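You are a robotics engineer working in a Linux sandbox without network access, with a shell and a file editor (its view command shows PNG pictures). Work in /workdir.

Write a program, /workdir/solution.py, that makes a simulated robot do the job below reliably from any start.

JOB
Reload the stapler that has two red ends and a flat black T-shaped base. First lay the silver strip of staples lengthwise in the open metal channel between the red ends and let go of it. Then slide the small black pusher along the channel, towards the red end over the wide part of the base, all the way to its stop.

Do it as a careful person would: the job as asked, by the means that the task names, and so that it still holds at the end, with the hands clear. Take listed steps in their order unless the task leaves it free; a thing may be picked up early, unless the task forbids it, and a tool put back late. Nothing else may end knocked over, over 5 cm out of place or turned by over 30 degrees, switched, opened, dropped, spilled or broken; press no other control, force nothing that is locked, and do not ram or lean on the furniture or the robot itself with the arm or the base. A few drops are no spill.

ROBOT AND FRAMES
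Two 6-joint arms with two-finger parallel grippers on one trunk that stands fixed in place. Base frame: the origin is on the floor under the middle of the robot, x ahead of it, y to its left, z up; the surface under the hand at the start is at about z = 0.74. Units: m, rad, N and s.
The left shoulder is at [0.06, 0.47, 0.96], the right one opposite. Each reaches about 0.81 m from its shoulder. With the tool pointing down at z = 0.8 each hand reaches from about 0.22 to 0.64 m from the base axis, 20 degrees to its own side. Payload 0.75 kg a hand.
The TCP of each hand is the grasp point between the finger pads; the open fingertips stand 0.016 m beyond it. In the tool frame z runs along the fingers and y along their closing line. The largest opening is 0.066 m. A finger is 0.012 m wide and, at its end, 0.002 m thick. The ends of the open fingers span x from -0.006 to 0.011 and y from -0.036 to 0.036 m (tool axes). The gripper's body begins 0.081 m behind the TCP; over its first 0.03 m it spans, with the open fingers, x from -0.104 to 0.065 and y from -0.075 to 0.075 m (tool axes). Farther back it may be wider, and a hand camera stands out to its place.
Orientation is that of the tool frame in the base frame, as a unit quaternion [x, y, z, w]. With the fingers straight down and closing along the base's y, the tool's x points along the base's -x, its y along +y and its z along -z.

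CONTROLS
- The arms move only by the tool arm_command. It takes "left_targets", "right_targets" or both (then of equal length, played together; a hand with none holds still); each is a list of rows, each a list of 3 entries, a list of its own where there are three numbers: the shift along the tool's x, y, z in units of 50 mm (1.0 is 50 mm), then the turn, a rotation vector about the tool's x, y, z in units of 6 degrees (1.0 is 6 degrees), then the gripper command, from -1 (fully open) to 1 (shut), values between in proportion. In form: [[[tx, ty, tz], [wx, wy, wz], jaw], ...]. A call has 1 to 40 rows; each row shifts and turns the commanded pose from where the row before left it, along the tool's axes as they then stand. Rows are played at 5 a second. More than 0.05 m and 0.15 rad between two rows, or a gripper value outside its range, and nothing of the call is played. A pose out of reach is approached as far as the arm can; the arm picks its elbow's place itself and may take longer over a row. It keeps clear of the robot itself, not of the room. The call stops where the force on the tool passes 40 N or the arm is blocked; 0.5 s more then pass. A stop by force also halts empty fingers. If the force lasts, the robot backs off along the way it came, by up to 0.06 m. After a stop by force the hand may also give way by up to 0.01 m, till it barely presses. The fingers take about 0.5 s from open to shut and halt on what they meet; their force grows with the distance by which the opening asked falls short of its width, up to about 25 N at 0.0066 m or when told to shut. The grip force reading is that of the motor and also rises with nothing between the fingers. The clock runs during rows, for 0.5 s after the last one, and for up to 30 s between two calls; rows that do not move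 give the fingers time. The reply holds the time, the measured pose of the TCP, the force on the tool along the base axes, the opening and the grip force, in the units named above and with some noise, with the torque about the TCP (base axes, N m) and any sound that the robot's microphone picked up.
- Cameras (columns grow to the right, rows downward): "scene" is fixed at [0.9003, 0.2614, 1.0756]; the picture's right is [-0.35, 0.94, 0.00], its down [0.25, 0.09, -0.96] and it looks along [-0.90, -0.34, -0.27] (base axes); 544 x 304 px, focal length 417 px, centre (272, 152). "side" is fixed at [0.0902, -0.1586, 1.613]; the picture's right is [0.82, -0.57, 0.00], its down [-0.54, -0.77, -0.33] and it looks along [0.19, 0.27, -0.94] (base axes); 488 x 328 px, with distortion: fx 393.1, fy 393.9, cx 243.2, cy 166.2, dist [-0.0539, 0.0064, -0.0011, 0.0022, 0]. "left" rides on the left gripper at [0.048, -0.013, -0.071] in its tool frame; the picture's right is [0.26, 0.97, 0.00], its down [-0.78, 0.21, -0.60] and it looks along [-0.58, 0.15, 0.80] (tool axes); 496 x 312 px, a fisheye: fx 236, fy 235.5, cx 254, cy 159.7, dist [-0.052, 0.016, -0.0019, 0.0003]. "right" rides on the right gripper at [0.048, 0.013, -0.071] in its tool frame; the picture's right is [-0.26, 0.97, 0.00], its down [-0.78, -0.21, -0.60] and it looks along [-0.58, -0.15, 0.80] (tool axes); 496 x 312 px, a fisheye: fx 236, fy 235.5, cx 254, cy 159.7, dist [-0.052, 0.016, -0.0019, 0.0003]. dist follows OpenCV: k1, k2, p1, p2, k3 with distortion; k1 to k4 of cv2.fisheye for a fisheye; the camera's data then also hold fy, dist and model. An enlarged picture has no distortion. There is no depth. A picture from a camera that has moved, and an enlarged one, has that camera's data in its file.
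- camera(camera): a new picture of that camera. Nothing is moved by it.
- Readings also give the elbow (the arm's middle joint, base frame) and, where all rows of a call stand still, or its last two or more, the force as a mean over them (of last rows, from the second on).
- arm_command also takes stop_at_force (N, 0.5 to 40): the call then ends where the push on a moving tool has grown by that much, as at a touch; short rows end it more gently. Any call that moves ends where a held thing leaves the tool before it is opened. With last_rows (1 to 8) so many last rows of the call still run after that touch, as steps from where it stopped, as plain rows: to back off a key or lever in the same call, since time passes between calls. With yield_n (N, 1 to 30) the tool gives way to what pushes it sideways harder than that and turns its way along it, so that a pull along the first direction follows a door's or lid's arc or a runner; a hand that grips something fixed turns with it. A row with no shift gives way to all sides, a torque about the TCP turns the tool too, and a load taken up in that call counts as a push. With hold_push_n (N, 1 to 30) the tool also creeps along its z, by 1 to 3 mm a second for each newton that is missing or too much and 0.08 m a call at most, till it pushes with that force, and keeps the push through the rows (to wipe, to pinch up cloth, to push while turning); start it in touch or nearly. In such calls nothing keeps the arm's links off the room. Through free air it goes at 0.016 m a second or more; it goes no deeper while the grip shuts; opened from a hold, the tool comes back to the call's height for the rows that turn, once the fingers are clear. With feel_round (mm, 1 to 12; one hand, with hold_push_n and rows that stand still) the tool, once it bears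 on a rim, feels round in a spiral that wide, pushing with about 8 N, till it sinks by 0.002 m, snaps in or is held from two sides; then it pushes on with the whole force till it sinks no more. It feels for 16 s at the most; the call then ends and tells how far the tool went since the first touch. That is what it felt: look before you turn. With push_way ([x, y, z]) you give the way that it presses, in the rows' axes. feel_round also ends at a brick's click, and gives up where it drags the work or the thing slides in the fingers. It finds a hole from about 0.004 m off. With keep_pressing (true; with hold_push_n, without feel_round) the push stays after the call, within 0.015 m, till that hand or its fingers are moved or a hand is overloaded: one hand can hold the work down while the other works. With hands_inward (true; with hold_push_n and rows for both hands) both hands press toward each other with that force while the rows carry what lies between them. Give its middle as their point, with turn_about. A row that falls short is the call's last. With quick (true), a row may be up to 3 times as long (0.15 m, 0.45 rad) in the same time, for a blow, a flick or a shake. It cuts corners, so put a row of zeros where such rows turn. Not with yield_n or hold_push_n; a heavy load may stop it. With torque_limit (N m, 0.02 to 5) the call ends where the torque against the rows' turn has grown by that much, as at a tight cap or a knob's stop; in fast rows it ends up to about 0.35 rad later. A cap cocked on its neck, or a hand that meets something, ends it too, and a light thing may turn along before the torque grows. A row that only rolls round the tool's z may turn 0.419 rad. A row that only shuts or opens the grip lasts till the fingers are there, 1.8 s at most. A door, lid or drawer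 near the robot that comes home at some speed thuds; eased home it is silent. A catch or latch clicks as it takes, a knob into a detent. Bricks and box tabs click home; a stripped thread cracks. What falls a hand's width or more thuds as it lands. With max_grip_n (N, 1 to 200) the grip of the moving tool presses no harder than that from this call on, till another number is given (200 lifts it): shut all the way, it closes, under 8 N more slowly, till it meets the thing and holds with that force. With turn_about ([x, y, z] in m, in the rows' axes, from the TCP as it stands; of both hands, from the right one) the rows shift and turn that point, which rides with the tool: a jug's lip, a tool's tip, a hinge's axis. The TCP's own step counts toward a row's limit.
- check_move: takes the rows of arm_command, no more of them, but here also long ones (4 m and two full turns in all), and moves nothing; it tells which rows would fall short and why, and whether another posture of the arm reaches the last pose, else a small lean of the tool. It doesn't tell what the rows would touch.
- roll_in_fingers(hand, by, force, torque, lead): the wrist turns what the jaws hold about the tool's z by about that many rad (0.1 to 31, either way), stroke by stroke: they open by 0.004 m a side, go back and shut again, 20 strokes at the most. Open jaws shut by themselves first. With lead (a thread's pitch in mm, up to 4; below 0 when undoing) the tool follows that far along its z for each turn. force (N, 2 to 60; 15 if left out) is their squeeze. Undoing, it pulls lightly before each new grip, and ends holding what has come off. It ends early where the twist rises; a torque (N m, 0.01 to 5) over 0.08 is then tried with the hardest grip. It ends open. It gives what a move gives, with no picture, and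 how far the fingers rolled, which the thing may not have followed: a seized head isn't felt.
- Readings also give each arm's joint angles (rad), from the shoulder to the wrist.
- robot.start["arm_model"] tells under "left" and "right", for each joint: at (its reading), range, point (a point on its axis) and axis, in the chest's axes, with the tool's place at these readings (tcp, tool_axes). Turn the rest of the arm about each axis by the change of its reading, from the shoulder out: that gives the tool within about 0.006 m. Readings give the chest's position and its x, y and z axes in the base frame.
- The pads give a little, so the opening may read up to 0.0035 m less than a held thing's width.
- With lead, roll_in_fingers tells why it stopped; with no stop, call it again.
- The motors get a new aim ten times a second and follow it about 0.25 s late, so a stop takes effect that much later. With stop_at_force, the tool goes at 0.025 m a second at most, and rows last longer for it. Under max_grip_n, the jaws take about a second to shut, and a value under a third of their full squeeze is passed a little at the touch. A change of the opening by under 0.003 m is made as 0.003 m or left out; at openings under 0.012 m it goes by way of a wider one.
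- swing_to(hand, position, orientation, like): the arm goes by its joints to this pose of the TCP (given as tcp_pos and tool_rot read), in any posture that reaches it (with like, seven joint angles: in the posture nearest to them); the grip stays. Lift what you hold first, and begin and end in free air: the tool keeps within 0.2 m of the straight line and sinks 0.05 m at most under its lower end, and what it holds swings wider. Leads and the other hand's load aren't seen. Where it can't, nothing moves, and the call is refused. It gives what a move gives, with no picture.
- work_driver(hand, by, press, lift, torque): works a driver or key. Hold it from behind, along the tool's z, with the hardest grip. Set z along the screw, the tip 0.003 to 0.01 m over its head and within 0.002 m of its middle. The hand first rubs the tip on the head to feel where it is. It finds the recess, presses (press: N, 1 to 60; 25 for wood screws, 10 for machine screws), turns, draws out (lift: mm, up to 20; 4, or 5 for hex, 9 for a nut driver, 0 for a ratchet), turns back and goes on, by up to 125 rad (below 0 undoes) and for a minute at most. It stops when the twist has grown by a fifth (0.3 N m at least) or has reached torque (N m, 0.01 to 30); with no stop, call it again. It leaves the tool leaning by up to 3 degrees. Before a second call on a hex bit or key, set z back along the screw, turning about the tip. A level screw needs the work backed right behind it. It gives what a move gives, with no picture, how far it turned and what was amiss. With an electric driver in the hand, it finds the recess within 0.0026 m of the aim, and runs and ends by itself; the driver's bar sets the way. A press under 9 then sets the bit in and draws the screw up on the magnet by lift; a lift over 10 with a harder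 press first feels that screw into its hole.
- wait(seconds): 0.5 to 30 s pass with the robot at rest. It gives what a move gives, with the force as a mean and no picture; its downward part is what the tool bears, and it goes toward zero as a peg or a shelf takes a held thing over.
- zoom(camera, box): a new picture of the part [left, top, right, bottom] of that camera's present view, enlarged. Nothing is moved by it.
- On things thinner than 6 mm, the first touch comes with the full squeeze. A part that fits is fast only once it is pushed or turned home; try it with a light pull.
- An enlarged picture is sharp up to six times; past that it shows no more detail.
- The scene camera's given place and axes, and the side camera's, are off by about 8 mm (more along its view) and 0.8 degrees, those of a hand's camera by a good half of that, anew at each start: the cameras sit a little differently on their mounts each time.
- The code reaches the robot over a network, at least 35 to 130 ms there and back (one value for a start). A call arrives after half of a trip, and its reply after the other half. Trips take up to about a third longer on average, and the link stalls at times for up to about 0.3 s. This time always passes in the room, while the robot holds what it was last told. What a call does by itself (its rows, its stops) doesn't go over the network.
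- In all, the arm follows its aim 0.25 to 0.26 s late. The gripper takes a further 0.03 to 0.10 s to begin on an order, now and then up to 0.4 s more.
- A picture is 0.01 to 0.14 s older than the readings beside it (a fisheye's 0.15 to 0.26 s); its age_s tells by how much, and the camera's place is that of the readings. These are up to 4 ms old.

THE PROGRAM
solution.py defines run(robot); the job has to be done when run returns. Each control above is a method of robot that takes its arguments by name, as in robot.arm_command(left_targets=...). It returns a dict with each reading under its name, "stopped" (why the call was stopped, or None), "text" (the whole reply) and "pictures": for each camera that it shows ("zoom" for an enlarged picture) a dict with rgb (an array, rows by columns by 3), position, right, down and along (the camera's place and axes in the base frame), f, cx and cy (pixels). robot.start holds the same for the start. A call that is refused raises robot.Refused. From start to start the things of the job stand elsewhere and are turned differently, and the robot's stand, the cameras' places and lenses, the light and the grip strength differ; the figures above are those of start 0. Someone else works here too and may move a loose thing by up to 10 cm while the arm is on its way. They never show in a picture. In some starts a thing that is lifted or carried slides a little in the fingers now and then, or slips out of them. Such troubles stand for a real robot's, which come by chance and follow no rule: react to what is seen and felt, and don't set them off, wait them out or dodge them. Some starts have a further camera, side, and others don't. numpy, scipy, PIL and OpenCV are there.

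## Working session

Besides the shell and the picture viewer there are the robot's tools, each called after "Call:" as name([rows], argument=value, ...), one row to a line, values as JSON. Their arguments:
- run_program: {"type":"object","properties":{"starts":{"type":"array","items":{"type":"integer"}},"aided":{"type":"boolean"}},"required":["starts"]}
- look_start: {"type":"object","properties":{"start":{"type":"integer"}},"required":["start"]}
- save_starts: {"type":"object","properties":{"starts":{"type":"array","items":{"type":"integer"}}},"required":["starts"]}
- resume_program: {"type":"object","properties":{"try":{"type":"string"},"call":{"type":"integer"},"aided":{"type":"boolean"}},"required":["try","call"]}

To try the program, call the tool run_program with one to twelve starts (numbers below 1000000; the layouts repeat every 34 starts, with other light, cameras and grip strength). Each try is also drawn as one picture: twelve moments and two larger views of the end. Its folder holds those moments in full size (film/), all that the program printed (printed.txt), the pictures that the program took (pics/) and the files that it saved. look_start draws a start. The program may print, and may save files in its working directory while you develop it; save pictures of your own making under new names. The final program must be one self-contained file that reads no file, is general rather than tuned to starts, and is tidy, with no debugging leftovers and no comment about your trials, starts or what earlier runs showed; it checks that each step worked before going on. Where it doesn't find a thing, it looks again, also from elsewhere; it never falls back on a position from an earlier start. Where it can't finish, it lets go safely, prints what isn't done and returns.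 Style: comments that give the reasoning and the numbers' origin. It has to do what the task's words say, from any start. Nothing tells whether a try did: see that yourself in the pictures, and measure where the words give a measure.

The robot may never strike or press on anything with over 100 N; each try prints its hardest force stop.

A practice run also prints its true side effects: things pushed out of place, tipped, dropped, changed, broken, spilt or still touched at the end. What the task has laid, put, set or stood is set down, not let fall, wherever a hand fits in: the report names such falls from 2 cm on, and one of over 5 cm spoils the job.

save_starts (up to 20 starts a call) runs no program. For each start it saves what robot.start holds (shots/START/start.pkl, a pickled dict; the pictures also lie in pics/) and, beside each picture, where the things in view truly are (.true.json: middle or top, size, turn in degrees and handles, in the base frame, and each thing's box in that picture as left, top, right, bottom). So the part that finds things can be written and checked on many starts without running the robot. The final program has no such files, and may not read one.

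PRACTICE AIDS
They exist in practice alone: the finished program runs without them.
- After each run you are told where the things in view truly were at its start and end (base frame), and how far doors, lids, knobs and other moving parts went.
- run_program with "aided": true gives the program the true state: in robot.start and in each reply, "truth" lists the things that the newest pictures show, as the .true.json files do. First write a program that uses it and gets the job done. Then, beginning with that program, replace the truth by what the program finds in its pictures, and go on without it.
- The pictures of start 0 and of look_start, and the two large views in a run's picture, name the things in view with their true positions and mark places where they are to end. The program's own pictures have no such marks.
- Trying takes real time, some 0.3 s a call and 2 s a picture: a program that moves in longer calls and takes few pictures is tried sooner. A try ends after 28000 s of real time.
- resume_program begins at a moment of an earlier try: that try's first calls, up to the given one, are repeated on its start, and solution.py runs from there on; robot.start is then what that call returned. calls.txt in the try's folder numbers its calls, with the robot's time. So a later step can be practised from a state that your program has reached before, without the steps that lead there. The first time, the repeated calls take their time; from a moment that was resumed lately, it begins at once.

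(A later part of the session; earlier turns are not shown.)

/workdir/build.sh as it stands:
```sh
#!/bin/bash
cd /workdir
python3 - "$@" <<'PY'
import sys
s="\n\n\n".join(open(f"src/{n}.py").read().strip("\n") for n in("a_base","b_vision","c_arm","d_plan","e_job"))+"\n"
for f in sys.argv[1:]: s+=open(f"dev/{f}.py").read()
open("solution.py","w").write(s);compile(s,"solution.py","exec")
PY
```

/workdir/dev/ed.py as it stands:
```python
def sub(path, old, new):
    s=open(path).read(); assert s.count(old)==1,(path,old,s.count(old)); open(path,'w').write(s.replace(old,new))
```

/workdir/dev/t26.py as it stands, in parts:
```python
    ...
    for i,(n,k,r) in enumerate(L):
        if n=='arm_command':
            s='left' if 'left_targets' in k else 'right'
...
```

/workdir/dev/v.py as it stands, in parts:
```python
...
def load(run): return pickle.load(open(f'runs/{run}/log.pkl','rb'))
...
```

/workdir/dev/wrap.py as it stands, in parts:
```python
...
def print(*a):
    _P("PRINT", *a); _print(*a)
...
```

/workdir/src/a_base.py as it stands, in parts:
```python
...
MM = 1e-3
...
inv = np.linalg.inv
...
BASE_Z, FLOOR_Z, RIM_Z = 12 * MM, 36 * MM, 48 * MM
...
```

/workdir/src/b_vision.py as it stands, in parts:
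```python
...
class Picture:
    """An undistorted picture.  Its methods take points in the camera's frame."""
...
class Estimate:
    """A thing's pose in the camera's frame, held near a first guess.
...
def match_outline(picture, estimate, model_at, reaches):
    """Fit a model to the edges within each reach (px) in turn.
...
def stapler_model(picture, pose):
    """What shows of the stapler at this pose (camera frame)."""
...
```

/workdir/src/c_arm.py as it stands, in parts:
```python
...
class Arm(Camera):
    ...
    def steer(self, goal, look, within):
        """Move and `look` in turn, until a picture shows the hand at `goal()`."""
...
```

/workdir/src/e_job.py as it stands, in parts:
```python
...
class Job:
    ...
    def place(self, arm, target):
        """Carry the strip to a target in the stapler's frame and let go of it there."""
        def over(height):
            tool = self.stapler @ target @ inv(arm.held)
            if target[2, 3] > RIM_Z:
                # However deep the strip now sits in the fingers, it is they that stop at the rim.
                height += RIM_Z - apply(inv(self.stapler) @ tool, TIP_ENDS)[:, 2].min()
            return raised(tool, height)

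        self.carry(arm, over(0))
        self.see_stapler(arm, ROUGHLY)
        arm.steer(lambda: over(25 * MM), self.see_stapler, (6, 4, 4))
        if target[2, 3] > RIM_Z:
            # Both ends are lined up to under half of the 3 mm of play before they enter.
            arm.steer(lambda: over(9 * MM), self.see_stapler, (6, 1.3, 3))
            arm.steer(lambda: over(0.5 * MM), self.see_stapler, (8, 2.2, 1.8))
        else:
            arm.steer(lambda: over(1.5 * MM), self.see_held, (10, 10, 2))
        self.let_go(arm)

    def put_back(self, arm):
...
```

```bash
cd /workdir && python3 - <<'E'
import sys;sys.path.insert(0,'dev')
from ed import sub
sub('src/e_job.py','''        arm.steer(lambda: over(25 * MM), self.see_stapler, (6, 4, 4))
        if target[2, 3] > RIM_Z:
''','''        if target[2, 3] > RIM_Z:
            arm.steer(lambda: over(25 * MM), self.see_stapler, (6, 4, 4))
''')
sub('src/e_job.py','''        else:
            arm.steer(lambda: over(1.5 * MM), self.see_held, (10, 10, 2))
''','''        else:
            # Lower over the base, the fingers hide the stapler.  The readings lose 2 mm on the way.
            arm.steer(lambda: over(25 * MM), self.see_held, (6, 4, 4))
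            arm.steer(lambda: over(1.5 * MM), self.see_held, (10, 10, 2))
''')
E
cat > dev/t28.py <<'E'
import pickle,sys,glob,os
for n in("a_base","b_vision"): exec(open(f"src/{n}.py").read())
def one(d):
    cv2.setNumThreads(1)
    st,L,F=pickle.load(open(d+'/log.pkl','rb'));o=[]
    for i,(name,n,pose,free,guess,a,r) in enumerate(F):
        if name!='fit_stapler' or r is None: continue
        dd=L[n-1][2]['pictures']['zoom'];p=Picture(dd,pose)
        p.free=np.unpackbits(free)[:p.free.size].reshape(p.free.shape).astype(np.float32)
        e=Estimate(r,a[0],a[1]);f=match_outline(p,e,lambda q:stapler_model(p,q),(3,))
        E=np.r_[f['dark'],f['red']]
        o.append((int(E.sum()),round(float(E.mean()),2),d[5:],i,L[n-1][1]['camera'],(inv(r)[:3,3]/MM).round().astype(int).tolist()))
    return o
import multiprocessing as mp
with mp.Pool(os.cpu_count()) as p: R=sum(p.map(one,sorted(glob.glob('runs/01[4-8]*')+glob.glob('runs/02[236]*'))),[])
R=[r for r in R if not(r[5][1]>110 and r[5][2]<150)]
print(len(R),np.percentile([r[0] for r in R],[0,1,5,50]),np.percentile([r[1] for r in R],[0,1,5,50]))
for r in sorted(R)[:8]:print(*r)
print()
for r in sorted(R,key=lambda r:r[1])[:5]:print(*r)
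E
python3 dev/t28.py
```

```text
647 [ 70.    77.46  90.   128.  ] [0.7    0.8646 0.91   0.99  ]
70 0.96 022_start117 14 left [16, 143, 179]
71 0.92 014_start15 13 left [86, 97, 126]
71 0.95 022_start83 12 left [2, 147, 166]
72 0.95 023_start83 12 left [3, 148, 165]
73 0.96 022_start100 39 left [10, 131, 169]
77 1.0 022_start126 12 left [4, 147, 157]
77 1.0 026_start1035 15 left [5, 129, 157]
78 0.89 022_start100 62 right [-127, 17, 122]

90 0.7 015_start42 9 scene [571, -326, 462]
114 0.78 015_start45 8 scene [-39, -556, 293]
116 0.8 015_start45 39 scene [-40, -557, 293]
159 0.85 014_start30 9 scene [-672, 147, 460]
108 0.85 015_start39 25 right [-139, 12, 123]
```

```bash
cd /workdir && ./build.sh && awk 'length>108' solution.py; cp solution.py dev/solution_v27.py; diff dev/solution_v24.py solution.py; tail -3 solution.py
```

```text
1354d1353
<         arm.steer(lambda: over(25 * MM), self.see_stapler, (6, 4, 4))
1355a1355
>             arm.steer(lambda: over(25 * MM), self.see_stapler, (6, 4, 4))
1359a1360,1361
>             # Lower over the base, the fingers hide the stapler.  The readings lose 2 mm on the way.
>             arm.steer(lambda: over(25 * MM), self.see_held, (6, 4, 4))
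        print("Not done: the strip lies in the channel, but the pusher is not at its stop.")
    else:
        print("Not done: the strip is not in the channel, and the pusher is not at its stop.")
```

Call:
run_program(starts=[1069,1076,1077,1078,1079,1080,1081,1082,1083,1084,1085,1086])

```text
start 1069: the program ran to its end; ended at 172 s after 94 calls; force stops 0; side effects: none; picture: runs/027_start1069/film.png
truly, at the start (base frame, m): staple strip middle [0.541, 0.251, 0.744], turned -155.0 degrees; booklet stapler staple channel top [0.396, -0.085, 0.776], turned 135.0 degrees; booklet stapler staple pusher middle [0.346, -0.134, 0.793], slid to 0.0 (shut 0.0, open 0.046); rubber stamp middle [0.375, -0.332, 0.753], turned -135.0 degrees; booklet stapler arm middle [0.446, -0.035, 0.785], turned to -0.0 degrees (shut 0.0, open 5.0); rubber stamp middle [0.283, -0.339, 0.753], turned -129.0 degrees; booklet stapler middle [0.417, -0.064, 0.765], turned 135.0 degrees; gift tag middle [0.526, -0.37, 0.741], turned -130.0 degrees; open ink pad middle [0.424, -0.453, 0.747], turned -135.0 degrees; gift tag middle [0.589, -0.306, 0.741], turned -139.0 degrees; envelope middle [0.191, -0.46, 0.741], turned -133.0 degrees; eyelet press lever middle [0.708, -0.453, 0.941], turned to -0.0 degrees (shut 0.0, open 46.0)
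truly, at the end (base frame, m): staple strip middle [0.417, -0.065, 0.78], turned 135.0 degrees; booklet stapler staple channel top [0.394, -0.088, 0.776], turned 135.0 degrees; booklet stapler staple pusher middle [0.377, -0.105, 0.793], slid to 0.046 (shut 0.0, open 0.046); open ink pad middle [0.424, -0.453, 0.747], turned -135.0 degrees; rubber stamp middle [0.283, -0.339, 0.753], turned -129.0 degrees; rubber stamp middle [0.375, -0.332, 0.753], turned -135.0 degrees; card scrap middle [0.346, -0.559, 0.741], turned -150.0 degrees; envelope middle [0.191, -0.46, 0.741], turned -133.0 degrees; gift tag middle [0.526, -0.37, 0.741], turned -130.0 degrees; wax seal stamp middle [0.318, -0.7, 0.782], turned -135.0 degrees; wax spoon middle [0.437, -0.719, 0.796], turned -135.0 degrees; corner rounder middle [0.566, -0.594, 0.8], turned -127.0 degrees; gift tag middle [0.589, -0.306, 0.741], turned -139.0 degrees; eyelet press lever middle [0.708, -0.453, 0.941], turned to -0.0 degrees (shut 0.0, open 46.0); heat gun power switch middle [0.224, -0.79, 0.799], turned to -0.0 degrees (shut 0.0, open 40.0); wax warmer middle [0.474, -0.757, 0.769], turned -135.0 degrees
truly, parts that move: booklet stapler staple pusher slides from 0 (shut) to 46 (open) mm: 0 at the start, 0 to 46 on the way, 46 at the end; booklet stapler arm turns from 0 (shut) to 5 (open) degrees: -0 at the start, -0 to -0 on the way, -0 at the end; eyelet press lever turns from 0 (shut) to 46 (open) degrees: -0 at the start, -0 to -0 on the way, -0 at the end; wax warmer power switch turns from 0 (shut) to 40 (open) degrees: -0 at the start, -0 to -0 on the way, -0 at the end; stamp platform lid turns from 0 (shut) to 168 (open) degrees: -0.8 at the start, -0.8 to -0.8 on the way, -0.8 at the end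; heat gun power switch turns from 0 (shut) to 40 (open) degrees: -0 at the start, -0 to -0 on the way, -0 at the end
Done: the strip lies in the channel and the pusher is at its stop.

start 1076: the program ran to its end; ended at 112 s after 64 calls; force stops 0; side effects: none; picture: runs/027_start1076/film.png
truly, at the start (base frame, m): staple strip middle [0.282, 0.279, 0.744], turned 177.0 degrees; booklet stapler staple channel top [0.34, -0.08, 0.776], turned 180.0 degrees; booklet stapler staple pusher middle [0.34, -0.15, 0.793], slid to 0.0 (shut 0.0, open 0.046); rubber stamp middle [0.5, -0.27, 0.753], turned -90.0 degrees; rubber stamp middle [0.44, -0.34, 0.753], turned -84.0 degrees; booklet stapler arm middle [0.34, -0.01, 0.785], turned to -0.0 degrees (shut 0.0, open 5.0); booklet stapler middle [0.34, -0.05, 0.765], turned 180.0 degrees; open ink pad middle [0.62, -0.32, 0.747], turned -90.0 degrees; gift tag middle [0.633, -0.19, 0.741], turned -85.0 degrees; gift tag middle [0.633, -0.1, 0.741], turned -94.0 degrees; envelope middle [0.46, -0.49, 0.741], turned -88.0 degrees; card blank middle [0.46, 0.26, 0.741], turned -91.0 degrees; ink cube middle [0.54, 0.12, 0.755], turned -100.0 degrees; card scrap middle [0.64, -0.45, 0.741], turned -105.0 degrees; eyelet press lever middle [0.821, -0.12, 0.941], turned to -0.0 degrees (shut 0.0, open 46.0); card blank middle [0.46, 0.42, 0.741], turned -88.0 degrees
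truly, at the end (base frame, m): staple strip middle [0.339, -0.048, 0.78], turned 180.0 degrees; booklet stapler staple channel top [0.34, -0.08, 0.776], turned 180.0 degrees; booklet stapler staple pusher middle [0.34, -0.104, 0.793], slid to 0.0457 (shut 0.0, open 0.046); card blank middle [0.46, 0.42, 0.741], turned -88.0 degrees; envelope middle [0.46, -0.49, 0.741], turned -88.0 degrees; rubber stamp middle [0.44, -0.34, 0.753], turned -84.0 degrees; card scrap middle [0.47, 0.59, 0.741], turned -80.0 degrees; card blank middle [0.46, 0.26, 0.741], turned -91.0 degrees; rubber stamp middle [0.5, -0.27, 0.753], turned -90.0 degrees; card scrap middle [0.46, 0.67, 0.742], turned -65.0 degrees; powdered card middle [0.47, -0.67, 0.741], turned -92.0 degrees; card scrap middle [0.47, 0.68, 0.741], turned -110.0 degrees; die press die lid middle [0.6, 0.626, 0.8], turned to -0.7 degrees (shut 0.0, open 115.0); die press cutting plate middle [0.6, 0.63, 0.791], slid to 0.0 (shut 0.0, open 0.28); card scrap middle [0.64, -0.45, 0.741], turned -105.0 degrees; open ink pad middle [0.62, -0.32, 0.747], turned -90.0 degrees
truly, parts that move: booklet stapler staple pusher slides from 0 (shut) to 46 (open) mm: 0 at the start, 0 to 45.7 on the way, 45.7 at the end; booklet stapler arm turns from 0 (shut) to 5 (open) degrees: -0 at the start, -0 to -0 on the way, -0 at the end; eyelet press lever turns from 0 (shut) to 46 (open) degrees: -0 at the start, -0 to -0 on the way, -0 at the end; die press die lid turns from 0 (shut) to 115 (open) degrees: -0.7 at the start, -0.7 to -0.7 on the way, -0.7 at the end; die press cutting plate slides from 0 (shut) to 280 (open) mm: 0 at the start, 0 to 0 on the way, 0 at the end; stamp platform lid turns from 0 (shut) to 168 (open)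 degrees: -0.8 at the start, -0.8 to -0.8 on the way, -0.8 at the end
Done: the strip lies in the channel and the pusher is at its stop.

start 1077: the program ran to its end; ended at 106 s after 58 calls; force stops 0; side effects: none; picture: runs/027_start1077/film.png
truly, at the start (base frame, m): staple strip middle [0.33, 0.273, 0.744], turned 99.0 degrees; booklet stapler staple channel top [0.34, -0.08, 0.776], turned 180.0 degrees; booklet stapler staple pusher middle [0.34, -0.15, 0.793], slid to 0.0 (shut 0.0, open 0.046); booklet stapler arm middle [0.34, -0.01, 0.785], turned to -0.0 degrees (shut 0.0, open 5.0); booklet stapler middle [0.34, -0.05, 0.765], turned 180.0 degrees; rubber stamp middle [0.5, -0.27, 0.753], turned -90.0 degrees; rubber stamp middle [0.44, -0.34, 0.753], turned -84.0 degrees; ink cube middle [0.54, 0.12, 0.755], turned -100.0 degrees; card blank middle [0.46, 0.26, 0.741], turned -91.0 degrees; gift tag middle [0.633, -0.19, 0.741], turned -85.0 degrees; gift tag middle [0.633, -0.1, 0.741], turned -94.0 degrees; open ink pad middle [0.62, -0.32, 0.747], turned -90.0 degrees
truly, at the end (base frame, m): staple strip middle [0.339, -0.048, 0.78], turned 180.0 degrees; booklet stapler staple channel top [0.34, -0.08, 0.776], turned 180.0 degrees; booklet stapler staple pusher middle [0.34, -0.104, 0.793], slid to 0.046 (shut 0.0, open 0.046); rubber stamp middle [0.44, -0.34, 0.753], turned -84.0 degrees; card blank middle [0.46, 0.42, 0.741], turned -88.0 degrees; envelope middle [0.46, -0.49, 0.741], turned -88.0 degrees; card scrap middle [0.47, 0.59, 0.741], turned -80.0 degrees; rubber stamp middle [0.5, -0.27, 0.753], turned -90.0 degrees; card blank middle [0.46, 0.26, 0.741], turned -91.0 degrees; card scrap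 middle [0.46, 0.67, 0.742], turned -65.0 degrees; powdered card middle [0.47, -0.67, 0.741], turned -92.0 degrees; card scrap middle [0.47, 0.68, 0.741], turned -110.0 degrees; die press die lid middle [0.6, 0.626, 0.8], turned to -0.7 degrees (shut 0.0, open 115.0); die press cutting plate middle [0.6, 0.63, 0.791], slid to 0.0 (shut 0.0, open 0.28); card scrap middle [0.64, -0.45, 0.741], turned -105.0 degrees; open ink pad middle [0.62, -0.32, 0.747], turned -90.0 degrees
truly, parts that move: booklet stapler staple pusher slides from 0 (shut) to 46 (open) mm: 0 at the start, 0 to 46 on the way, 46 at the end; booklet stapler arm turns from 0 (shut) to 5 (open) degrees: -0 at the start, -0 to -0 on the way, -0 at the end; die press die lid turns from 0 (shut) to 115 (open) degrees: -0.7 at the start, -0.7 to -0.7 on the way, -0.7 at the end; die press cutting plate slides from 0 (shut) to 280 (open) mm: 0 at the start, 0 to 0 on the way, 0 at the end; stamp platform lid turns from 0 (shut) to 168 (open) degrees: -0.8 at the start, -0.8 to -0.8 on the way, -0.8 at the end
Done: the strip lies in the channel and the pusher is at its stop.

start 1078: the program ran to its end; ended at 159 s after 90 calls; force stops 0; side effects: none; picture: runs/027_start1078/film.png
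truly, at the start (base frame, m): staple strip middle [0.588, 0.258, 0.744], turned -142.0 degrees; booklet stapler staple channel top [0.396, -0.085, 0.776], turned 135.0 degrees; booklet stapler staple pusher middle [0.346, -0.134, 0.793], slid to 0.0 (shut 0.0, open 0.046); rubber stamp middle [0.375, -0.332, 0.753], turned -135.0 degrees; booklet stapler arm middle [0.446, -0.035, 0.785], turned to -0.0 degrees (shut 0.0, open 5.0); booklet stapler middle [0.417, -0.064, 0.765], turned 135.0 degrees; rubber stamp middle [0.283, -0.339, 0.753], turned -129.0 degrees; gift tag middle [0.526, -0.37, 0.741], turned -130.0 degrees; gift tag middle [0.589, -0.306, 0.741], turned -139.0 degrees; open ink pad middle [0.424, -0.453, 0.747], turned -135.0 degrees; ink cube middle [0.679, -0.085, 0.755], turned -145.0 degrees; envelope middle [0.191, -0.46, 0.741], turned -133.0 degrees; card blank middle [0.721, 0.071, 0.741], turned -136.0 degrees; eyelet press lever middle [0.708, -0.453, 0.941], turned to -0.0 degrees (shut 0.0, open 46.0); card scrap middle [0.346, -0.559, 0.741], turned -150.0 degrees; stamp platform lid middle [0.772, -0.221, 0.762], turned to -0.8 degrees (shut 0.0, open 168.0)
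truly, at the end (base frame, m): staple strip middle [0.417, -0.061, 0.78], turned -45.0 degrees; booklet stapler staple channel top [0.396, -0.085, 0.776], turned 135.0 degrees; booklet stapler staple pusher middle [0.379, -0.102, 0.793], slid to 0.046 (shut 0.0, open 0.046); open ink pad middle [0.424, -0.453, 0.747], turned -135.0 degrees; rubber stamp middle [0.283, -0.339, 0.753], turned -129.0 degrees; rubber stamp middle [0.375, -0.332, 0.753], turned -135.0 degrees; card scrap middle [0.346, -0.559, 0.741], turned -150.0 degrees; envelope middle [0.191, -0.46, 0.741], turned -133.0 degrees; gift tag middle [0.526, -0.37, 0.741], turned -130.0 degrees; corner rounder lever middle [0.558, -0.646, 0.912], turned to -0.0 degrees (shut 0.0, open 46.0); wax seal stamp middle [0.318, -0.7, 0.782], turned -135.0 degrees; corner rounder ram middle [0.571, -0.655, 0.822], slid to -0.0 (shut 0.0, open 0.024); wax spoon middle [0.437, -0.719, 0.796], turned -135.0 degrees; corner rounder middle [0.566, -0.594, 0.8], turned -127.0 degrees; gift tag middle [0.589, -0.306, 0.741], turned -139.0 degrees; powdered card middle [0.071, -0.594, 0.741], turned -137.0 degrees
truly, parts that move: booklet stapler staple pusher slides from 0 (shut) to 46 (open) mm: 0 at the start, 0 to 46 on the way, 46 at the end; booklet stapler arm turns from 0 (shut) to 5 (open) degrees: -0 at the start, -0 to -0 on the way, -0 at the end; eyelet press lever turns from 0 (shut) to 46 (open) degrees: -0 at the start, -0 to -0 on the way, -0 at the end; stamp platform lid turns from 0 (shut) to 168 (open) degrees: -0.8 at the start, -0.8 to -0.8 on the way, -0.8 at the end; corner rounder lever turns from 0 (shut) to 46 (open) degrees: -0 at the start, -0 to -0 on the way, -0 at the end; corner rounder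 ram slides from 0 (shut) to 24 (open) mm: -0 at the start, -0 to -0 on the way, -0 at the end
Done: the strip lies in the channel and the pusher is at its stop.

start 1079: the program ran to its end; ended at 114 s after 73 calls; force stops 0; side effects: none; picture: runs/027_start1079/film.png
truly, at the start (base frame, m): staple strip middle [0.251, 0.153, 0.744], turned -15.0 degrees; booklet stapler staple channel top [0.34, -0.13, 0.776], turned -180.0 degrees; booklet stapler staple pusher middle [0.34, -0.2, 0.793], slid to 0.0 (shut 0.0, open 0.046); booklet stapler arm middle [0.34, -0.06, 0.785], turned to -0.0 degrees (shut 0.0, open 5.0); rubber stamp middle [0.5, -0.32, 0.753], turned -90.0 degrees; rubber stamp middle [0.44, -0.39, 0.753], turned -84.0 degrees; booklet stapler middle [0.34, -0.1, 0.765], turned -180.0 degrees; open ink pad middle [0.62, -0.37, 0.747], turned -90.0 degrees; gift tag middle [0.633, -0.24, 0.741], turned -85.0 degrees; ink cube middle [0.54, 0.07, 0.755], turned -100.0 degrees; card blank middle [0.46, 0.21, 0.741], turned -91.0 degrees; gift tag middle [0.633, -0.15, 0.741], turned -94.0 degrees; envelope middle [0.46, -0.54, 0.741], turned -88.0 degrees; eyelet press lever middle [0.821, -0.17, 0.941], turned to -0.0 degrees (shut 0.0, open 46.0); corner rounder lever middle [0.852, -0.412, 0.912], turned to -0.0 degrees (shut 0.0, open 46.0); stamp platform lid middle [0.702, 0.04, 0.762], turned to -0.8 degrees (shut 0.0, open 168.0)
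truly, at the end (base frame, m): staple strip middle [0.34, -0.096, 0.78], turned 0.0 degrees; booklet stapler staple channel top [0.34, -0.128, 0.776], turned 180.0 degrees; booklet stapler staple pusher middle [0.34, -0.152, 0.793], slid to 0.046 (shut 0.0, open 0.046); rubber stamp middle [0.44, -0.39, 0.753], turned -84.0 degrees; envelope middle [0.46, -0.54, 0.741], turned -88.0 degrees; card blank middle [0.46, 0.37, 0.741], turned -88.0 degrees; card scrap middle [0.47, 0.54, 0.741], turned -80.0 degrees; rubber stamp middle [0.5, -0.32, 0.753], turned -90.0 degrees; card scrap middle [0.46, 0.62, 0.742], turned -65.0 degrees; card scrap middle [0.47, 0.63, 0.741], turned -110.0 degrees; die press die lid middle [0.6, 0.576, 0.8], turned to -0.7 degrees (shut 0.0, open 115.0); die press cutting plate middle [0.6, 0.58, 0.791], slid to 0.0 (shut 0.0, open 0.28); card blank middle [0.46, 0.21, 0.741], turned -91.0 degrees; open ink pad middle [0.62, -0.37, 0.747], turned -90.0 degrees; powdered card middle [0.47, -0.72, 0.741], turned -92.0 degrees; card scrap middle [0.64, -0.5, 0.741], turned -105.0 degrees
truly, parts that move: booklet stapler staple pusher slides from 0 (shut) to 46 (open) mm: 0 at the start, 0 to 46 on the way, 46 at the end; booklet stapler arm turns from 0 (shut) to 5 (open) degrees: -0 at the start, -0 to -0 on the way, -0 at the end; eyelet press lever turns from 0 (shut) to 46 (open) degrees: -0 at the start, -0 to -0 on the way, -0 at the end; corner rounder lever turns from 0 (shut) to 46 (open) degrees: -0 at the start, -0 to -0 on the way, -0 at the end; stamp platform lid turns from 0 (shut) to 168 (open) degrees: -0.8 at the start, -0.8 to -0.8 on the way, -0.8 at the end; die press die lid turns from 0 (shut) to 115 (open) degrees: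 -0.7 at the start, -0.7 to -0.7 on the way, -0.7 at the end; die press cutting plate slides from 0 (shut) to 280 (open) mm: 0 at the start, 0 to 0 on the way, 0 at the end; die press crank turns from 0 (shut) to 360 (open) degrees: 0 at the start, 0 to 0 on the way, 0 at the end
Done: the strip lies in the channel and the pusher is at its stop.

start 1080: the program ran to its end; ended at 124 s after 72 calls; force stops 0; side effects: none; picture: runs/027_start1080/film.png
truly, at the start (base frame, m): staple strip middle [0.283, 0.321, 0.744], turned 88.0 degrees; booklet stapler staple channel top [0.34, -0.08, 0.776], turned -180.0 degrees; booklet stapler staple pusher middle [0.34, -0.15, 0.793], slid to 0.0 (shut 0.0, open 0.046); booklet stapler arm middle [0.34, -0.01, 0.785], turned to -0.0 degrees (shut 0.0, open 5.0); rubber stamp middle [0.5, -0.27, 0.753], turned -90.0 degrees; rubber stamp middle [0.44, -0.34, 0.753], turned -84.0 degrees; booklet stapler middle [0.34, -0.05, 0.765], turned -180.0 degrees; ink cube middle [0.54, 0.12, 0.755], turned -100.0 degrees; card blank middle [0.46, 0.26, 0.741], turned -91.0 degrees; gift tag middle [0.633, -0.19, 0.741], turned -85.0 degrees; open ink pad middle [0.62, -0.32, 0.747], turned -90.0 degrees; gift tag middle [0.633, -0.1, 0.741], turned -94.0 degrees; envelope middle [0.46, -0.49, 0.741], turned -88.0 degrees; card blank middle [0.46, 0.42, 0.741], turned -88.0 degrees
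truly, at the end (base frame, m): staple strip middle [0.338, -0.048, 0.78], turned 179.0 degrees; booklet stapler staple channel top [0.341, -0.08, 0.776], turned -180.0 degrees; booklet stapler staple pusher middle [0.341, -0.104, 0.793], slid to 0.0459 (shut 0.0, open 0.046); card blank middle [0.46, 0.42, 0.741], turned -88.0 degrees; envelope middle [0.46, -0.49, 0.741], turned -88.0 degrees; rubber stamp middle [0.44, -0.34, 0.753], turned -84.0 degrees; card scrap middle [0.47, 0.59, 0.741], turned -80.0 degrees; card blank middle [0.46, 0.26, 0.741], turned -91.0 degrees; rubber stamp middle [0.5, -0.27, 0.753], turned -90.0 degrees; card scrap middle [0.46, 0.67, 0.742], turned -65.0 degrees; powdered card middle [0.47, -0.67, 0.741], turned -92.0 degrees; card scrap middle [0.47, 0.68, 0.741], turned -110.0 degrees; die press die lid middle [0.6, 0.626, 0.8], turned to -0.7 degrees (shut 0.0, open 115.0); die press cutting plate middle [0.6, 0.63, 0.791], slid to 0.0 (shut 0.0, open 0.28); card scrap middle [0.64, -0.45, 0.741], turned -105.0 degrees; open ink pad middle [0.62, -0.32, 0.747], turned -90.0 degrees
truly, parts that move: booklet stapler staple pusher slides from 0 (shut) to 46 (open) mm: 0 at the start, 0 to 46 on the way, 45.9 at the end; booklet stapler arm turns from 0 (shut) to 5 (open) degrees: -0 at the start, -0 to -0 on the way, -0 at the end; die press die lid turns from 0 (shut) to 115 (open) degrees: -0.7 at the start, -0.7 to -0.7 on the way, -0.7 at the end; die press cutting plate slides from 0 (shut) to 280 (open) mm: 0 at the start, 0 to 0 on the way, 0 at the end; stamp platform lid turns from 0 (shut) to 168 (open) degrees: -0.8 at the start, -0.8 to -0.8 on the way, -0.8 at the end
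Setback: the strip is not where it was
Done: the strip lies in the channel and the pusher is at its stop.

start 1081: the program ran to its end; ended at 108 s after 65 calls; force stops 0; side effects: none; picture: runs/027_start1081/film.png
truly, at the start (base frame, m): staple strip middle [0.308, 0.325, 0.744], turned -56.0 degrees; booklet stapler staple channel top [0.34, -0.03, 0.776], turned 180.0 degrees; booklet stapler staple pusher middle [0.34, -0.1, 0.793], slid to 0.0 (shut 0.0, open 0.046); card blank middle [0.46, 0.31, 0.741], turned -91.0 degrees; rubber stamp middle [0.5, -0.22, 0.753], turned -90.0 degrees; rubber stamp middle [0.44, -0.29, 0.753], turned -84.0 degrees; ink cube middle [0.54, 0.17, 0.755], turned -100.0 degrees; booklet stapler arm middle [0.34, 0.04, 0.785], turned to -0.0 degrees (shut 0.0, open 5.0); card blank middle [0.46, 0.47, 0.741], turned -88.0 degrees; booklet stapler middle [0.34, 0.0, 0.765], turned 180.0 degrees; card blank middle [0.62, 0.35, 0.741], turned -91.0 degrees; gift tag middle [0.633, -0.14, 0.741], turned -85.0 degrees; open ink pad middle [0.62, -0.27, 0.747], turned -90.0 degrees; gift tag middle [0.633, -0.05, 0.741], turned -94.0 degrees; die press crank middle [0.74, 0.526, 0.912], turned to 0.0 degrees (shut 0.0, open 360.0); envelope middle [0.46, -0.44, 0.741], turned -88.0 degrees
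truly, at the end (base frame, m): staple strip middle [0.341, 0.002, 0.78], turned 0.0 degrees; booklet stapler staple channel top [0.34, -0.03, 0.776], turned 180.0 degrees; booklet stapler staple pusher middle [0.34, -0.054, 0.793], slid to 0.0458 (shut 0.0, open 0.046); envelope middle [0.46, -0.44, 0.741], turned -88.0 degrees; card blank middle [0.46, 0.47, 0.741], turned -88.0 degrees; rubber stamp middle [0.44, -0.29, 0.753], turned -84.0 degrees; card blank middle [0.46, 0.31, 0.741], turned -91.0 degrees; powdered card middle [0.47, -0.62, 0.741], turned -92.0 degrees; card scrap middle [0.47, 0.64, 0.741], turned -80.0 degrees; rubber stamp middle [0.5, -0.22, 0.753], turned -90.0 degrees; card scrap middle [0.46, 0.72, 0.742], turned -65.0 degrees; card blank middle [0.62, 0.35, 0.741], turned -91.0 degrees; card scrap middle [0.64, -0.4, 0.741], turned -105.0 degrees; card scrap middle [0.47, 0.73, 0.741], turned -110.0 degrees; die press die lid middle [0.6, 0.676, 0.8], turned to -0.7 degrees (shut 0.0, open 115.0); die press cutting plate middle [0.6, 0.68, 0.791], slid to 0.0 (shut 0.0, open 0.28)
truly, parts that move: booklet stapler staple pusher slides from 0 (shut) to 46 (open) mm: 0 at the start, 0 to 45.8 on the way, 45.8 at the end; booklet stapler arm turns from 0 (shut) to 5 (open) degrees: -0 at the start, -0 to -0 on the way, -0 at the end; die press crank turns from 0 (shut) to 360 (open) degrees: 0 at the start, 0 to 0 on the way, 0 at the end; die press die lid turns from 0 (shut) to 115 (open) degrees: -0.7 at the start, -0.7 to -0.7 on the way, -0.7 at the end; die press cutting plate slides from 0 (shut) to 280 (open) mm: 0 at the start, 0 to 0 on the way, 0 at the end; stamp platform lid turns from 0 (shut) to 168 (open) degrees: -0.8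 at the start, -0.8 to -0.8 on the way, -0.8 at the end
Done: the strip lies in the channel and the pusher is at its stop.

start 1082: the program ran to its end; ended at 107 s after 59 calls; force stops 0; side effects: none; picture: runs/027_start1082/film.png
truly, at the start (base frame, m): staple strip middle [0.319, 0.222, 0.744], turned -41.0 degrees; booklet stapler staple channel top [0.34, -0.08, 0.776], turned 180.0 degrees; booklet stapler staple pusher middle [0.34, -0.15, 0.793], slid to 0.0 (shut 0.0, open 0.046); booklet stapler arm middle [0.34, -0.01, 0.785], turned to -0.0 degrees (shut 0.0, open 5.0); booklet stapler middle [0.34, -0.05, 0.765], turned 180.0 degrees; ink cube middle [0.54, 0.12, 0.755], turned -100.0 degrees; card blank middle [0.46, 0.26, 0.741], turned -91.0 degrees; rubber stamp middle [0.5, -0.27, 0.753], turned -90.0 degrees; rubber stamp middle [0.44, -0.34, 0.753], turned -84.0 degrees; card blank middle [0.46, 0.42, 0.741], turned -88.0 degrees; card blank middle [0.62, 0.3, 0.741], turned -91.0 degrees; gift tag middle [0.633, -0.1, 0.741], turned -94.0 degrees; stamp platform lid middle [0.702, 0.09, 0.762], turned to -0.8 degrees (shut 0.0, open 168.0); gift tag middle [0.633, -0.19, 0.741], turned -85.0 degrees
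truly, at the end (base frame, m): staple strip middle [0.342, -0.048, 0.78], turned 0.0 degrees; booklet stapler staple channel top [0.34, -0.08, 0.776], turned 180.0 degrees; booklet stapler staple pusher middle [0.34, -0.104, 0.793], slid to 0.046 (shut 0.0, open 0.046); envelope middle [0.46, -0.49, 0.741], turned -88.0 degrees; rubber stamp middle [0.44, -0.34, 0.753], turned -84.0 degrees; card blank middle [0.46, 0.42, 0.741], turned -88.0 degrees; card scrap middle [0.47, 0.59, 0.741], turned -80.0 degrees; card blank middle [0.46, 0.26, 0.741], turned -91.0 degrees; rubber stamp middle [0.5, -0.27, 0.753], turned -90.0 degrees; card scrap middle [0.46, 0.67, 0.742], turned -65.0 degrees; powdered card middle [0.47, -0.67, 0.741], turned -92.0 degrees; card scrap middle [0.47, 0.68, 0.741], turned -110.0 degrees; die press die lid middle [0.6, 0.626, 0.8], turned to -0.7 degrees (shut 0.0, open 115.0); die press cutting plate middle [0.6, 0.63, 0.791], slid to 0.0 (shut 0.0, open 0.28); card scrap middle [0.64, -0.45, 0.741], turned -105.0 degrees; open ink pad middle [0.62, -0.32, 0.747], turned -90.0 degrees
truly, parts that move: booklet stapler staple pusher slides from 0 (shut) to 46 (open) mm: 0 at the start, 0 to 46 on the way, 46 at the end; booklet stapler arm turns from 0 (shut) to 5 (open) degrees: -0 at the start, -0 to -0 on the way, -0 at the end; stamp platform lid turns from 0 (shut) to 168 (open) degrees: -0.8 at the start, -0.8 to -0.8 on the way, -0.8 at the end; die press die lid turns from 0 (shut) to 115 (open) degrees: -0.7 at the start, -0.7 to -0.7 on the way, -0.7 at the end; die press cutting plate slides from 0 (shut) to 280 (open) mm: 0 at the start, 0 to 0 on the way, 0 at the end
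Done: the strip lies in the channel and the pusher is at its stop.

start 1083: the program ran to its end; ended at 99 s after 56 calls; force stops 0; side effects: none; picture: runs/027_start1083/film.png
truly, at the start (base frame, m): staple strip middle [0.287, 0.176, 0.744], turned 179.0 degrees; booklet stapler staple channel top [0.34, -0.08, 0.776], turned 180.0 degrees; booklet stapler staple pusher middle [0.34, -0.15, 0.793], slid to 0.0 (shut 0.0, open 0.046); booklet stapler arm middle [0.34, -0.01, 0.785], turned to -0.0 degrees (shut 0.0, open 5.0); booklet stapler middle [0.34, -0.05, 0.765], turned 180.0 degrees; ink cube middle [0.54, 0.12, 0.755], turned -100.0 degrees; card blank middle [0.46, 0.26, 0.741], turned -91.0 degrees; rubber stamp middle [0.44, -0.34, 0.753], turned -84.0 degrees; rubber stamp middle [0.5, -0.27, 0.753], turned -90.0 degrees; gift tag middle [0.633, -0.1, 0.741], turned -94.0 degrees; stamp platform lid middle [0.702, 0.09, 0.762], turned to -0.8 degrees (shut 0.0, open 168.0); card blank middle [0.62, 0.3, 0.741], turned -91.0 degrees; card blank middle [0.46, 0.42, 0.741], turned -88.0 degrees; stamp platform middle [0.71, 0.09, 0.753], turned -90.0 degrees; gift tag middle [0.633, -0.19, 0.741], turned -85.0 degrees
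truly, at the end (base frame, m): staple strip middle [0.34, -0.048, 0.78], turned -180.0 degrees; booklet stapler staple channel top [0.34, -0.08, 0.776], turned -180.0 degrees; booklet stapler staple pusher middle [0.34, -0.104, 0.793], slid to 0.0459 (shut 0.0, open 0.046); card blank middle [0.46, 0.42, 0.741], turned -88.0 degrees; rubber stamp middle [0.44, -0.34, 0.753], turned -84.0 degrees; envelope middle [0.46, -0.49, 0.741], turned -88.0 degrees; card scrap middle [0.47, 0.59, 0.741], turned -80.0 degrees; card blank middle [0.46, 0.26, 0.741], turned -91.0 degrees; rubber stamp middle [0.5, -0.27, 0.753], turned -90.0 degrees; card scrap middle [0.46, 0.67, 0.742], turned -65.0 degrees; powdered card middle [0.47, -0.67, 0.741], turned -92.0 degrees; card scrap middle [0.47, 0.68, 0.741], turned -110.0 degrees; die press die lid middle [0.6, 0.626, 0.8], turned to -0.7 degrees (shut 0.0, open 115.0); die press cutting plate middle [0.6, 0.63, 0.791], slid to 0.0 (shut 0.0, open 0.28); card scrap middle [0.64, -0.45, 0.741], turned -105.0 degrees; open ink pad middle [0.62, -0.32, 0.747], turned -90.0 degrees
truly, parts that move: booklet stapler staple pusher slides from 0 (shut) to 46 (open) mm: 0 at the start, 0 to 45.9 on the way, 45.9 at the end; booklet stapler arm turns from 0 (shut) to 5 (open) degrees: -0 at the start, -0 to -0 on the way, -0 at the end; stamp platform lid turns from 0 (shut) to 168 (open) degrees: -0.8 at the start, -0.8 to -0.8 on the way, -0.8 at the end; die press die lid turns from 0 (shut) to 115 (open) degrees: -0.7 at the start, -0.7 to -0.7 on the way, -0.7 at the end; die press cutting plate slides from 0 (shut) to 280 (open) mm: 0 at the start, 0 to 0 on the way, 0 at the end; die press crank turns from 0 (shut) to 360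 (open) degrees: 0 at the start, 0 to 0 on the way, 0 at the end
Done: the strip lies in the channel and the pusher is at its stop.

start 1084: the program ran to its end; ended at 111 s after 60 calls; force stops 0; side effects: none; picture: runs/027_start1084/film.png
truly, at the start (base frame, m): staple strip middle [0.328, 0.194, 0.744], turned 25.0 degrees; booklet stapler staple channel top [0.34, -0.13, 0.776], turned 180.0 degrees; booklet stapler staple pusher middle [0.34, -0.2, 0.793], slid to 0.0 (shut 0.0, open 0.046); booklet stapler arm middle [0.34, -0.06, 0.785], turned to -0.0 degrees (shut 0.0, open 5.0); booklet stapler middle [0.34, -0.1, 0.765], turned 180.0 degrees; ink cube middle [0.54, 0.07, 0.755], turned -100.0 degrees; card blank middle [0.46, 0.21, 0.741], turned -91.0 degrees; rubber stamp middle [0.5, -0.32, 0.753], turned -90.0 degrees; rubber stamp middle [0.44, -0.39, 0.753], turned -84.0 degrees; card blank middle [0.46, 0.37, 0.741], turned -88.0 degrees; card blank middle [0.62, 0.25, 0.741], turned -91.0 degrees; stamp platform lid middle [0.702, 0.04, 0.762], turned to -0.8 degrees (shut 0.0, open 168.0); gift tag middle [0.633, -0.15, 0.741], turned -94.0 degrees; stamp platform middle [0.71, 0.04, 0.753], turned -90.0 degrees; gift tag middle [0.633, -0.24, 0.741], turned -85.0 degrees; open ink pad middle [0.62, -0.37, 0.747], turned -90.0 degrees
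truly, at the end (base frame, m): staple strip middle [0.34, -0.098, 0.78], turned 180.0 degrees; booklet stapler staple channel top [0.34, -0.13, 0.776], turned 180.0 degrees; booklet stapler staple pusher middle [0.34, -0.154, 0.793], slid to 0.046 (shut 0.0, open 0.046); rubber stamp middle [0.44, -0.39, 0.753], turned -84.0 degrees; card blank middle [0.46, 0.37, 0.741], turned -88.0 degrees; envelope middle [0.46, -0.54, 0.741], turned -88.0 degrees; card scrap middle [0.47, 0.54, 0.741], turned -80.0 degrees; rubber stamp middle [0.5, -0.32, 0.753], turned -90.0 degrees; card scrap middle [0.46, 0.62, 0.742], turned -65.0 degrees; card scrap middle [0.47, 0.63, 0.741], turned -110.0 degrees; die press die lid middle [0.6, 0.576, 0.8], turned to -0.7 degrees (shut 0.0, open 115.0); die press cutting plate middle [0.6, 0.58, 0.791], slid to 0.0 (shut 0.0, open 0.28); card blank middle [0.46, 0.21, 0.741], turned -91.0 degrees; open ink pad middle [0.62, -0.37, 0.747], turned -90.0 degrees; powdered card middle [0.47, -0.72, 0.741], turned -92.0 degrees; card scrap middle [0.64, -0.5, 0.741], turned -105.0 degrees
truly, parts that move: booklet stapler staple pusher slides from 0 (shut) to 46 (open) mm: 0 at the start, 0 to 46 on the way, 46 at the end; booklet stapler arm turns from 0 (shut) to 5 (open) degrees: -0 at the start, -0 to -0 on the way, -0 at the end; stamp platform lid turns from 0 (shut) to 168 (open) degrees: -0.8 at the start, -0.8 to -0.8 on the way, -0.8 at the end; die press die lid turns from 0 (shut) to 115 (open) degrees: -0.7 at the start, -0.7 to -0.7 on the way, -0.7 at the end; die press cutting plate slides from 0 (shut) to 280 (open) mm: 0 at the start, 0 to 0 on the way, 0 at the end; die press crank turns from 0 (shut) to 360 (open) degrees: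 0 at the start, 0 to 0 on the way, 0 at the end
Done: the strip lies in the channel and the pusher is at its stop.

start 1085: the program ran to its end; ended at 143 s after 84 calls; force stops 1, the hardest at 41 N; side effects: none; picture: runs/027_start1085/film.png
truly, at the start (base frame, m): staple strip middle [0.297, 0.214, 0.744], turned 89.0 degrees; booklet stapler staple channel top [0.34, -0.08, 0.776], turned -180.0 degrees; booklet stapler staple pusher middle [0.34, -0.15, 0.793], slid to 0.0 (shut 0.0, open 0.046); rubber stamp middle [0.44, -0.34, 0.753], turned -84.0 degrees; rubber stamp middle [0.5, -0.27, 0.753], turned -90.0 degrees; booklet stapler arm middle [0.34, -0.01, 0.785], turned to -0.0 degrees (shut 0.0, open 5.0); ink cube middle [0.54, 0.12, 0.755], turned -100.0 degrees; card blank middle [0.46, 0.26, 0.741], turned -91.0 degrees; booklet stapler middle [0.34, -0.05, 0.765], turned -180.0 degrees; open ink pad middle [0.62, -0.32, 0.747], turned -90.0 degrees; envelope middle [0.46, -0.49, 0.741], turned -88.0 degrees; gift tag middle [0.633, -0.19, 0.741], turned -85.0 degrees; card blank middle [0.62, 0.3, 0.741], turned -91.0 degrees; card blank middle [0.46, 0.42, 0.741], turned -88.0 degrees; gift tag middle [0.633, -0.1, 0.741], turned -94.0 degrees; stamp platform lid middle [0.702, 0.09, 0.762], turned to -0.8 degrees (shut 0.0, open 168.0)
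truly, at the end (base frame, m): staple strip middle [0.342, -0.048, 0.78], turned -180.0 degrees; booklet stapler staple channel top [0.34, -0.08, 0.776], turned -180.0 degrees; booklet stapler staple pusher middle [0.34, -0.104, 0.793], slid to 0.046 (shut 0.0, open 0.046); card blank middle [0.46, 0.42, 0.741], turned -88.0 degrees; envelope middle [0.46, -0.49, 0.741], turned -88.0 degrees; rubber stamp middle [0.44, -0.34, 0.753], turned -84.0 degrees; card scrap middle [0.47, 0.59, 0.741], turned -80.0 degrees; card blank middle [0.46, 0.26, 0.741], turned -91.0 degrees; rubber stamp middle [0.5, -0.27, 0.753], turned -90.0 degrees; powdered card middle [0.47, -0.67, 0.741], turned -92.0 degrees; card scrap middle [0.46, 0.67, 0.742], turned -65.0 degrees; card scrap middle [0.47, 0.68, 0.741], turned -110.0 degrees; die press die lid middle [0.6, 0.626, 0.8], turned to -0.7 degrees (shut 0.0, open 115.0); die press cutting plate middle [0.6, 0.63, 0.791], slid to 0.0 (shut 0.0, open 0.28); card scrap middle [0.64, -0.45, 0.741], turned -105.0 degrees; open ink pad middle [0.62, -0.32, 0.747], turned -90.0 degrees
truly, parts that move: booklet stapler staple pusher slides from 0 (shut) to 46 (open) mm: 0 at the start, 0 to 46 on the way, 46 at the end; booklet stapler arm turns from 0 (shut) to 5 (open) degrees: -0 at the start, -0 to 0.2 on the way, -0 at the end; stamp platform lid turns from 0 (shut) to 168 (open) degrees: -0.8 at the start, -0.8 to -0.8 on the way, -0.8 at the end; die press die lid turns from 0 (shut) to 115 (open) degrees: -0.7 at the start, -0.7 to -0.7 on the way, -0.7 at the end; die press cutting plate slides from 0 (shut) to 280 (open) mm: 0 at the start, 0 to 0 on the way, 0 at the end
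Setback: the right arm stopped: stopped in row 5 (right hand): the force on the tool passed its limit at 41 N (the readings are from after the stop); the commanded pose is now the measured one
Done: the strip lies in the channel and the pusher is at its stop.

start 1086: the program ran to its end; ended at 190 s after 109 calls; force stops 0; side effects: none; picture: runs/027_start1086/film.png
truly, at the start (base frame, m): staple strip middle [0.489, 0.216, 0.744], turned 16.0 degrees; booklet stapler staple channel top [0.396, -0.085, 0.776], turned 135.0 degrees; booklet stapler staple pusher middle [0.346, -0.134, 0.793], slid to 0.0 (shut 0.0, open 0.046); booklet stapler arm middle [0.446, -0.035, 0.785], turned to -0.0 degrees (shut 0.0, open 5.0); booklet stapler middle [0.417, -0.064, 0.765], turned 135.0 degrees; rubber stamp middle [0.375, -0.332, 0.753], turned -135.0 degrees; rubber stamp middle [0.283, -0.339, 0.753], turned -129.0 degrees; gift tag middle [0.526, -0.37, 0.741], turned -130.0 degrees; open ink pad middle [0.424, -0.453, 0.747], turned -135.0 degrees; gift tag middle [0.589, -0.306, 0.741], turned -139.0 degrees; envelope middle [0.191, -0.46, 0.741], turned -133.0 degrees
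truly, at the end (base frame, m): staple strip middle [0.418, -0.061, 0.78], turned -45.0 degrees; booklet stapler staple channel top [0.396, -0.085, 0.776], turned 135.0 degrees; booklet stapler staple pusher middle [0.379, -0.102, 0.793], slid to 0.046 (shut 0.0, open 0.046); open ink pad middle [0.424, -0.453, 0.747], turned -135.0 degrees; rubber stamp middle [0.283, -0.339, 0.753], turned -129.0 degrees; rubber stamp middle [0.375, -0.332, 0.753], turned -135.0 degrees; card scrap middle [0.346, -0.559, 0.741], turned -150.0 degrees; envelope middle [0.191, -0.46, 0.741], turned -133.0 degrees; gift tag middle [0.526, -0.37, 0.741], turned -130.0 degrees; corner rounder lever middle [0.558, -0.646, 0.912], turned to -0.0 degrees (shut 0.0, open 46.0); wax seal stamp middle [0.318, -0.7, 0.782], turned -135.0 degrees; corner rounder ram middle [0.571, -0.655, 0.822], slid to -0.0 (shut 0.0, open 0.024); wax spoon middle [0.437, -0.719, 0.796], turned -135.0 degrees; corner rounder middle [0.566, -0.594, 0.8], turned -127.0 degrees; gift tag middle [0.589, -0.306, 0.741], turned -139.0 degrees; powdered card middle [0.071, -0.594, 0.741], turned -137.0 degrees
truly, parts that move: booklet stapler staple pusher slides from 0 (shut) to 46 (open) mm: 0 at the start, 0 to 46 on the way, 46 at the end; booklet stapler arm turns from 0 (shut) to 5 (open) degrees: -0 at the start, -0 to -0 on the way, -0 at the end; corner rounder lever turns from 0 (shut) to 46 (open) degrees: -0 at the start, -0 to -0 on the way, -0 at the end; eyelet press lever turns from 0 (shut) to 46 (open) degrees: -0 at the start, -0 to -0 on the way, -0 at the end; stamp platform lid turns from 0 (shut) to 168 (open) degrees: -0.8 at the start, -0.8 to -0.8 on the way, -0.8 at the end; corner rounder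 ram slides from 0 (shut) to 24 (open) mm: -0 at the start, -0 to -0 on the way, -0 at the end
Setback: the strip is not where it was
Done: the strip lies in the channel and the pusher is at its stop.
```

```bash
cd /workdir/runs/027_start1085 && ls . film | tr '\n' ' '; ls pics | grep png | tr '\n' ' '; echo; cut -c1-60 calls.txt | awk '{printf "%s | ", $0}' | sed 's/arm_command/ac/g; s/  */ /g' | cut -c1-3200
```

```text
.: calls.txt film film.png pics printed.txt solution.py  film: 00_0s.png 01_13s.png 02_20s.png 03_33s.png 04_47s.png 05_59s.png 06_81s.png 07_93s.png 08_104s.png 09_112s.png 10_133s.png 11_143s.png 000_left.png 000_right.png 000_scene.png 000_side.png 003_zoom.png 005_zoom.png 008_zoom.png 009_scene.png 010_zoom.png 011_scene.png 012_zoom.png 016_zoom.png 020_zoom.png 024_zoom.png 026_zoom.png 030_zoom.png 036_zoom.png 037_zoom.png 039_zoom.png 040_zoom.png 044_zoom.png 045_zoom.png 047_zoom.png 048_zoom.png 057_zoom.png 058_zoom.png 062_zoom.png 064_zoom.png 072_zoom.png 078_scene.png 079_zoom.png 081_zoom.png 082_zoom.png 087_zoom.png 092_zoom.png 096_zoom.png 102_zoom.png 103_zoom.png 
1 5.2 s ac | 2 5.3 s zoom | 3 9.3 s ac | 4 9.4 s zoom | 5 12.6 s ac | 6 12.7 s zoom | 7 13.0 s camera | 8 13.1 s zoom | 9 13.8 s camera | 10 14.4 s zoom | 11 20.5 s ac | 12 24.7 s ac | 13 24.8 s zoom | 14 26.4 s ac | 15 30.0 s ac | 16 30.1 s zoom | 17 32.6 s ac | 18 33.8 s ac | 19 33.9 s zoom | 20 35.6 s ac | 21 35.7 s zoom | 22 37.2 s ac | 23 40.0 s ac | 24 40.1 s zoom | 25 47.0 s ac | 26 49.1 s ac | 27 52.9 s ac | 28 53.0 s zoom | 29 53.1 s zoom | 30 55.3 s ac | 31 55.4 s zoom | 32 55.5 s zoom | 33 57.6 s ac | 34 59.0 s ac | 35 59.1 s zoom | 36 59.2 s zoom | 37 61.1 s ac | 38 61.2 s zoom | 39 61.3 s zoom | 40 63.0 s ac | 41 65.4 s ac | 42 67.0 s ac | 43 75.0 s ac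 | 44 81.1 s ac | 45 81.2 s zoom | 46 81.9 s zoom | 47 83.8 s ac | 48 87.0 s ac | 49 87.1 s zoom | 50 88.9 s ac | 51 89.0 s zoom | 52 91.7 s ac | 53 93.5 s ac | 54 95.3 s ac | 55 96.9 s ac | 56 98.5 s ac | 57 98.6 s zoom | 58 100.6 s ac | 59 102.5 s ac | 60 104.5 s ac | 61 106.1 s ac | 62 106.2 s camera | 63 106.3 s zoom | 64 109.3 s ac | 65 109.4 s zoom | 66 110.1 s zoom | 67 112.0 s ac | 68 115.4 s ac | 69 117.0 s ac | 70 117.0 s zoom | 71 119.8 s ac | 72 121.2 s ac | 73 122.4 s ac | 74 122.5 s zoom | 75 126.3 s ac | 76 127.5 s ac | 77 127.6 s zoom | 78 129.6 s ac | 79 131.7 s ac | 80 133.2 s ac | 81 135.7 s ac | 82 135.8 s zoom | 83 136.4 s zoom | 84 142.7 s ac | 
```

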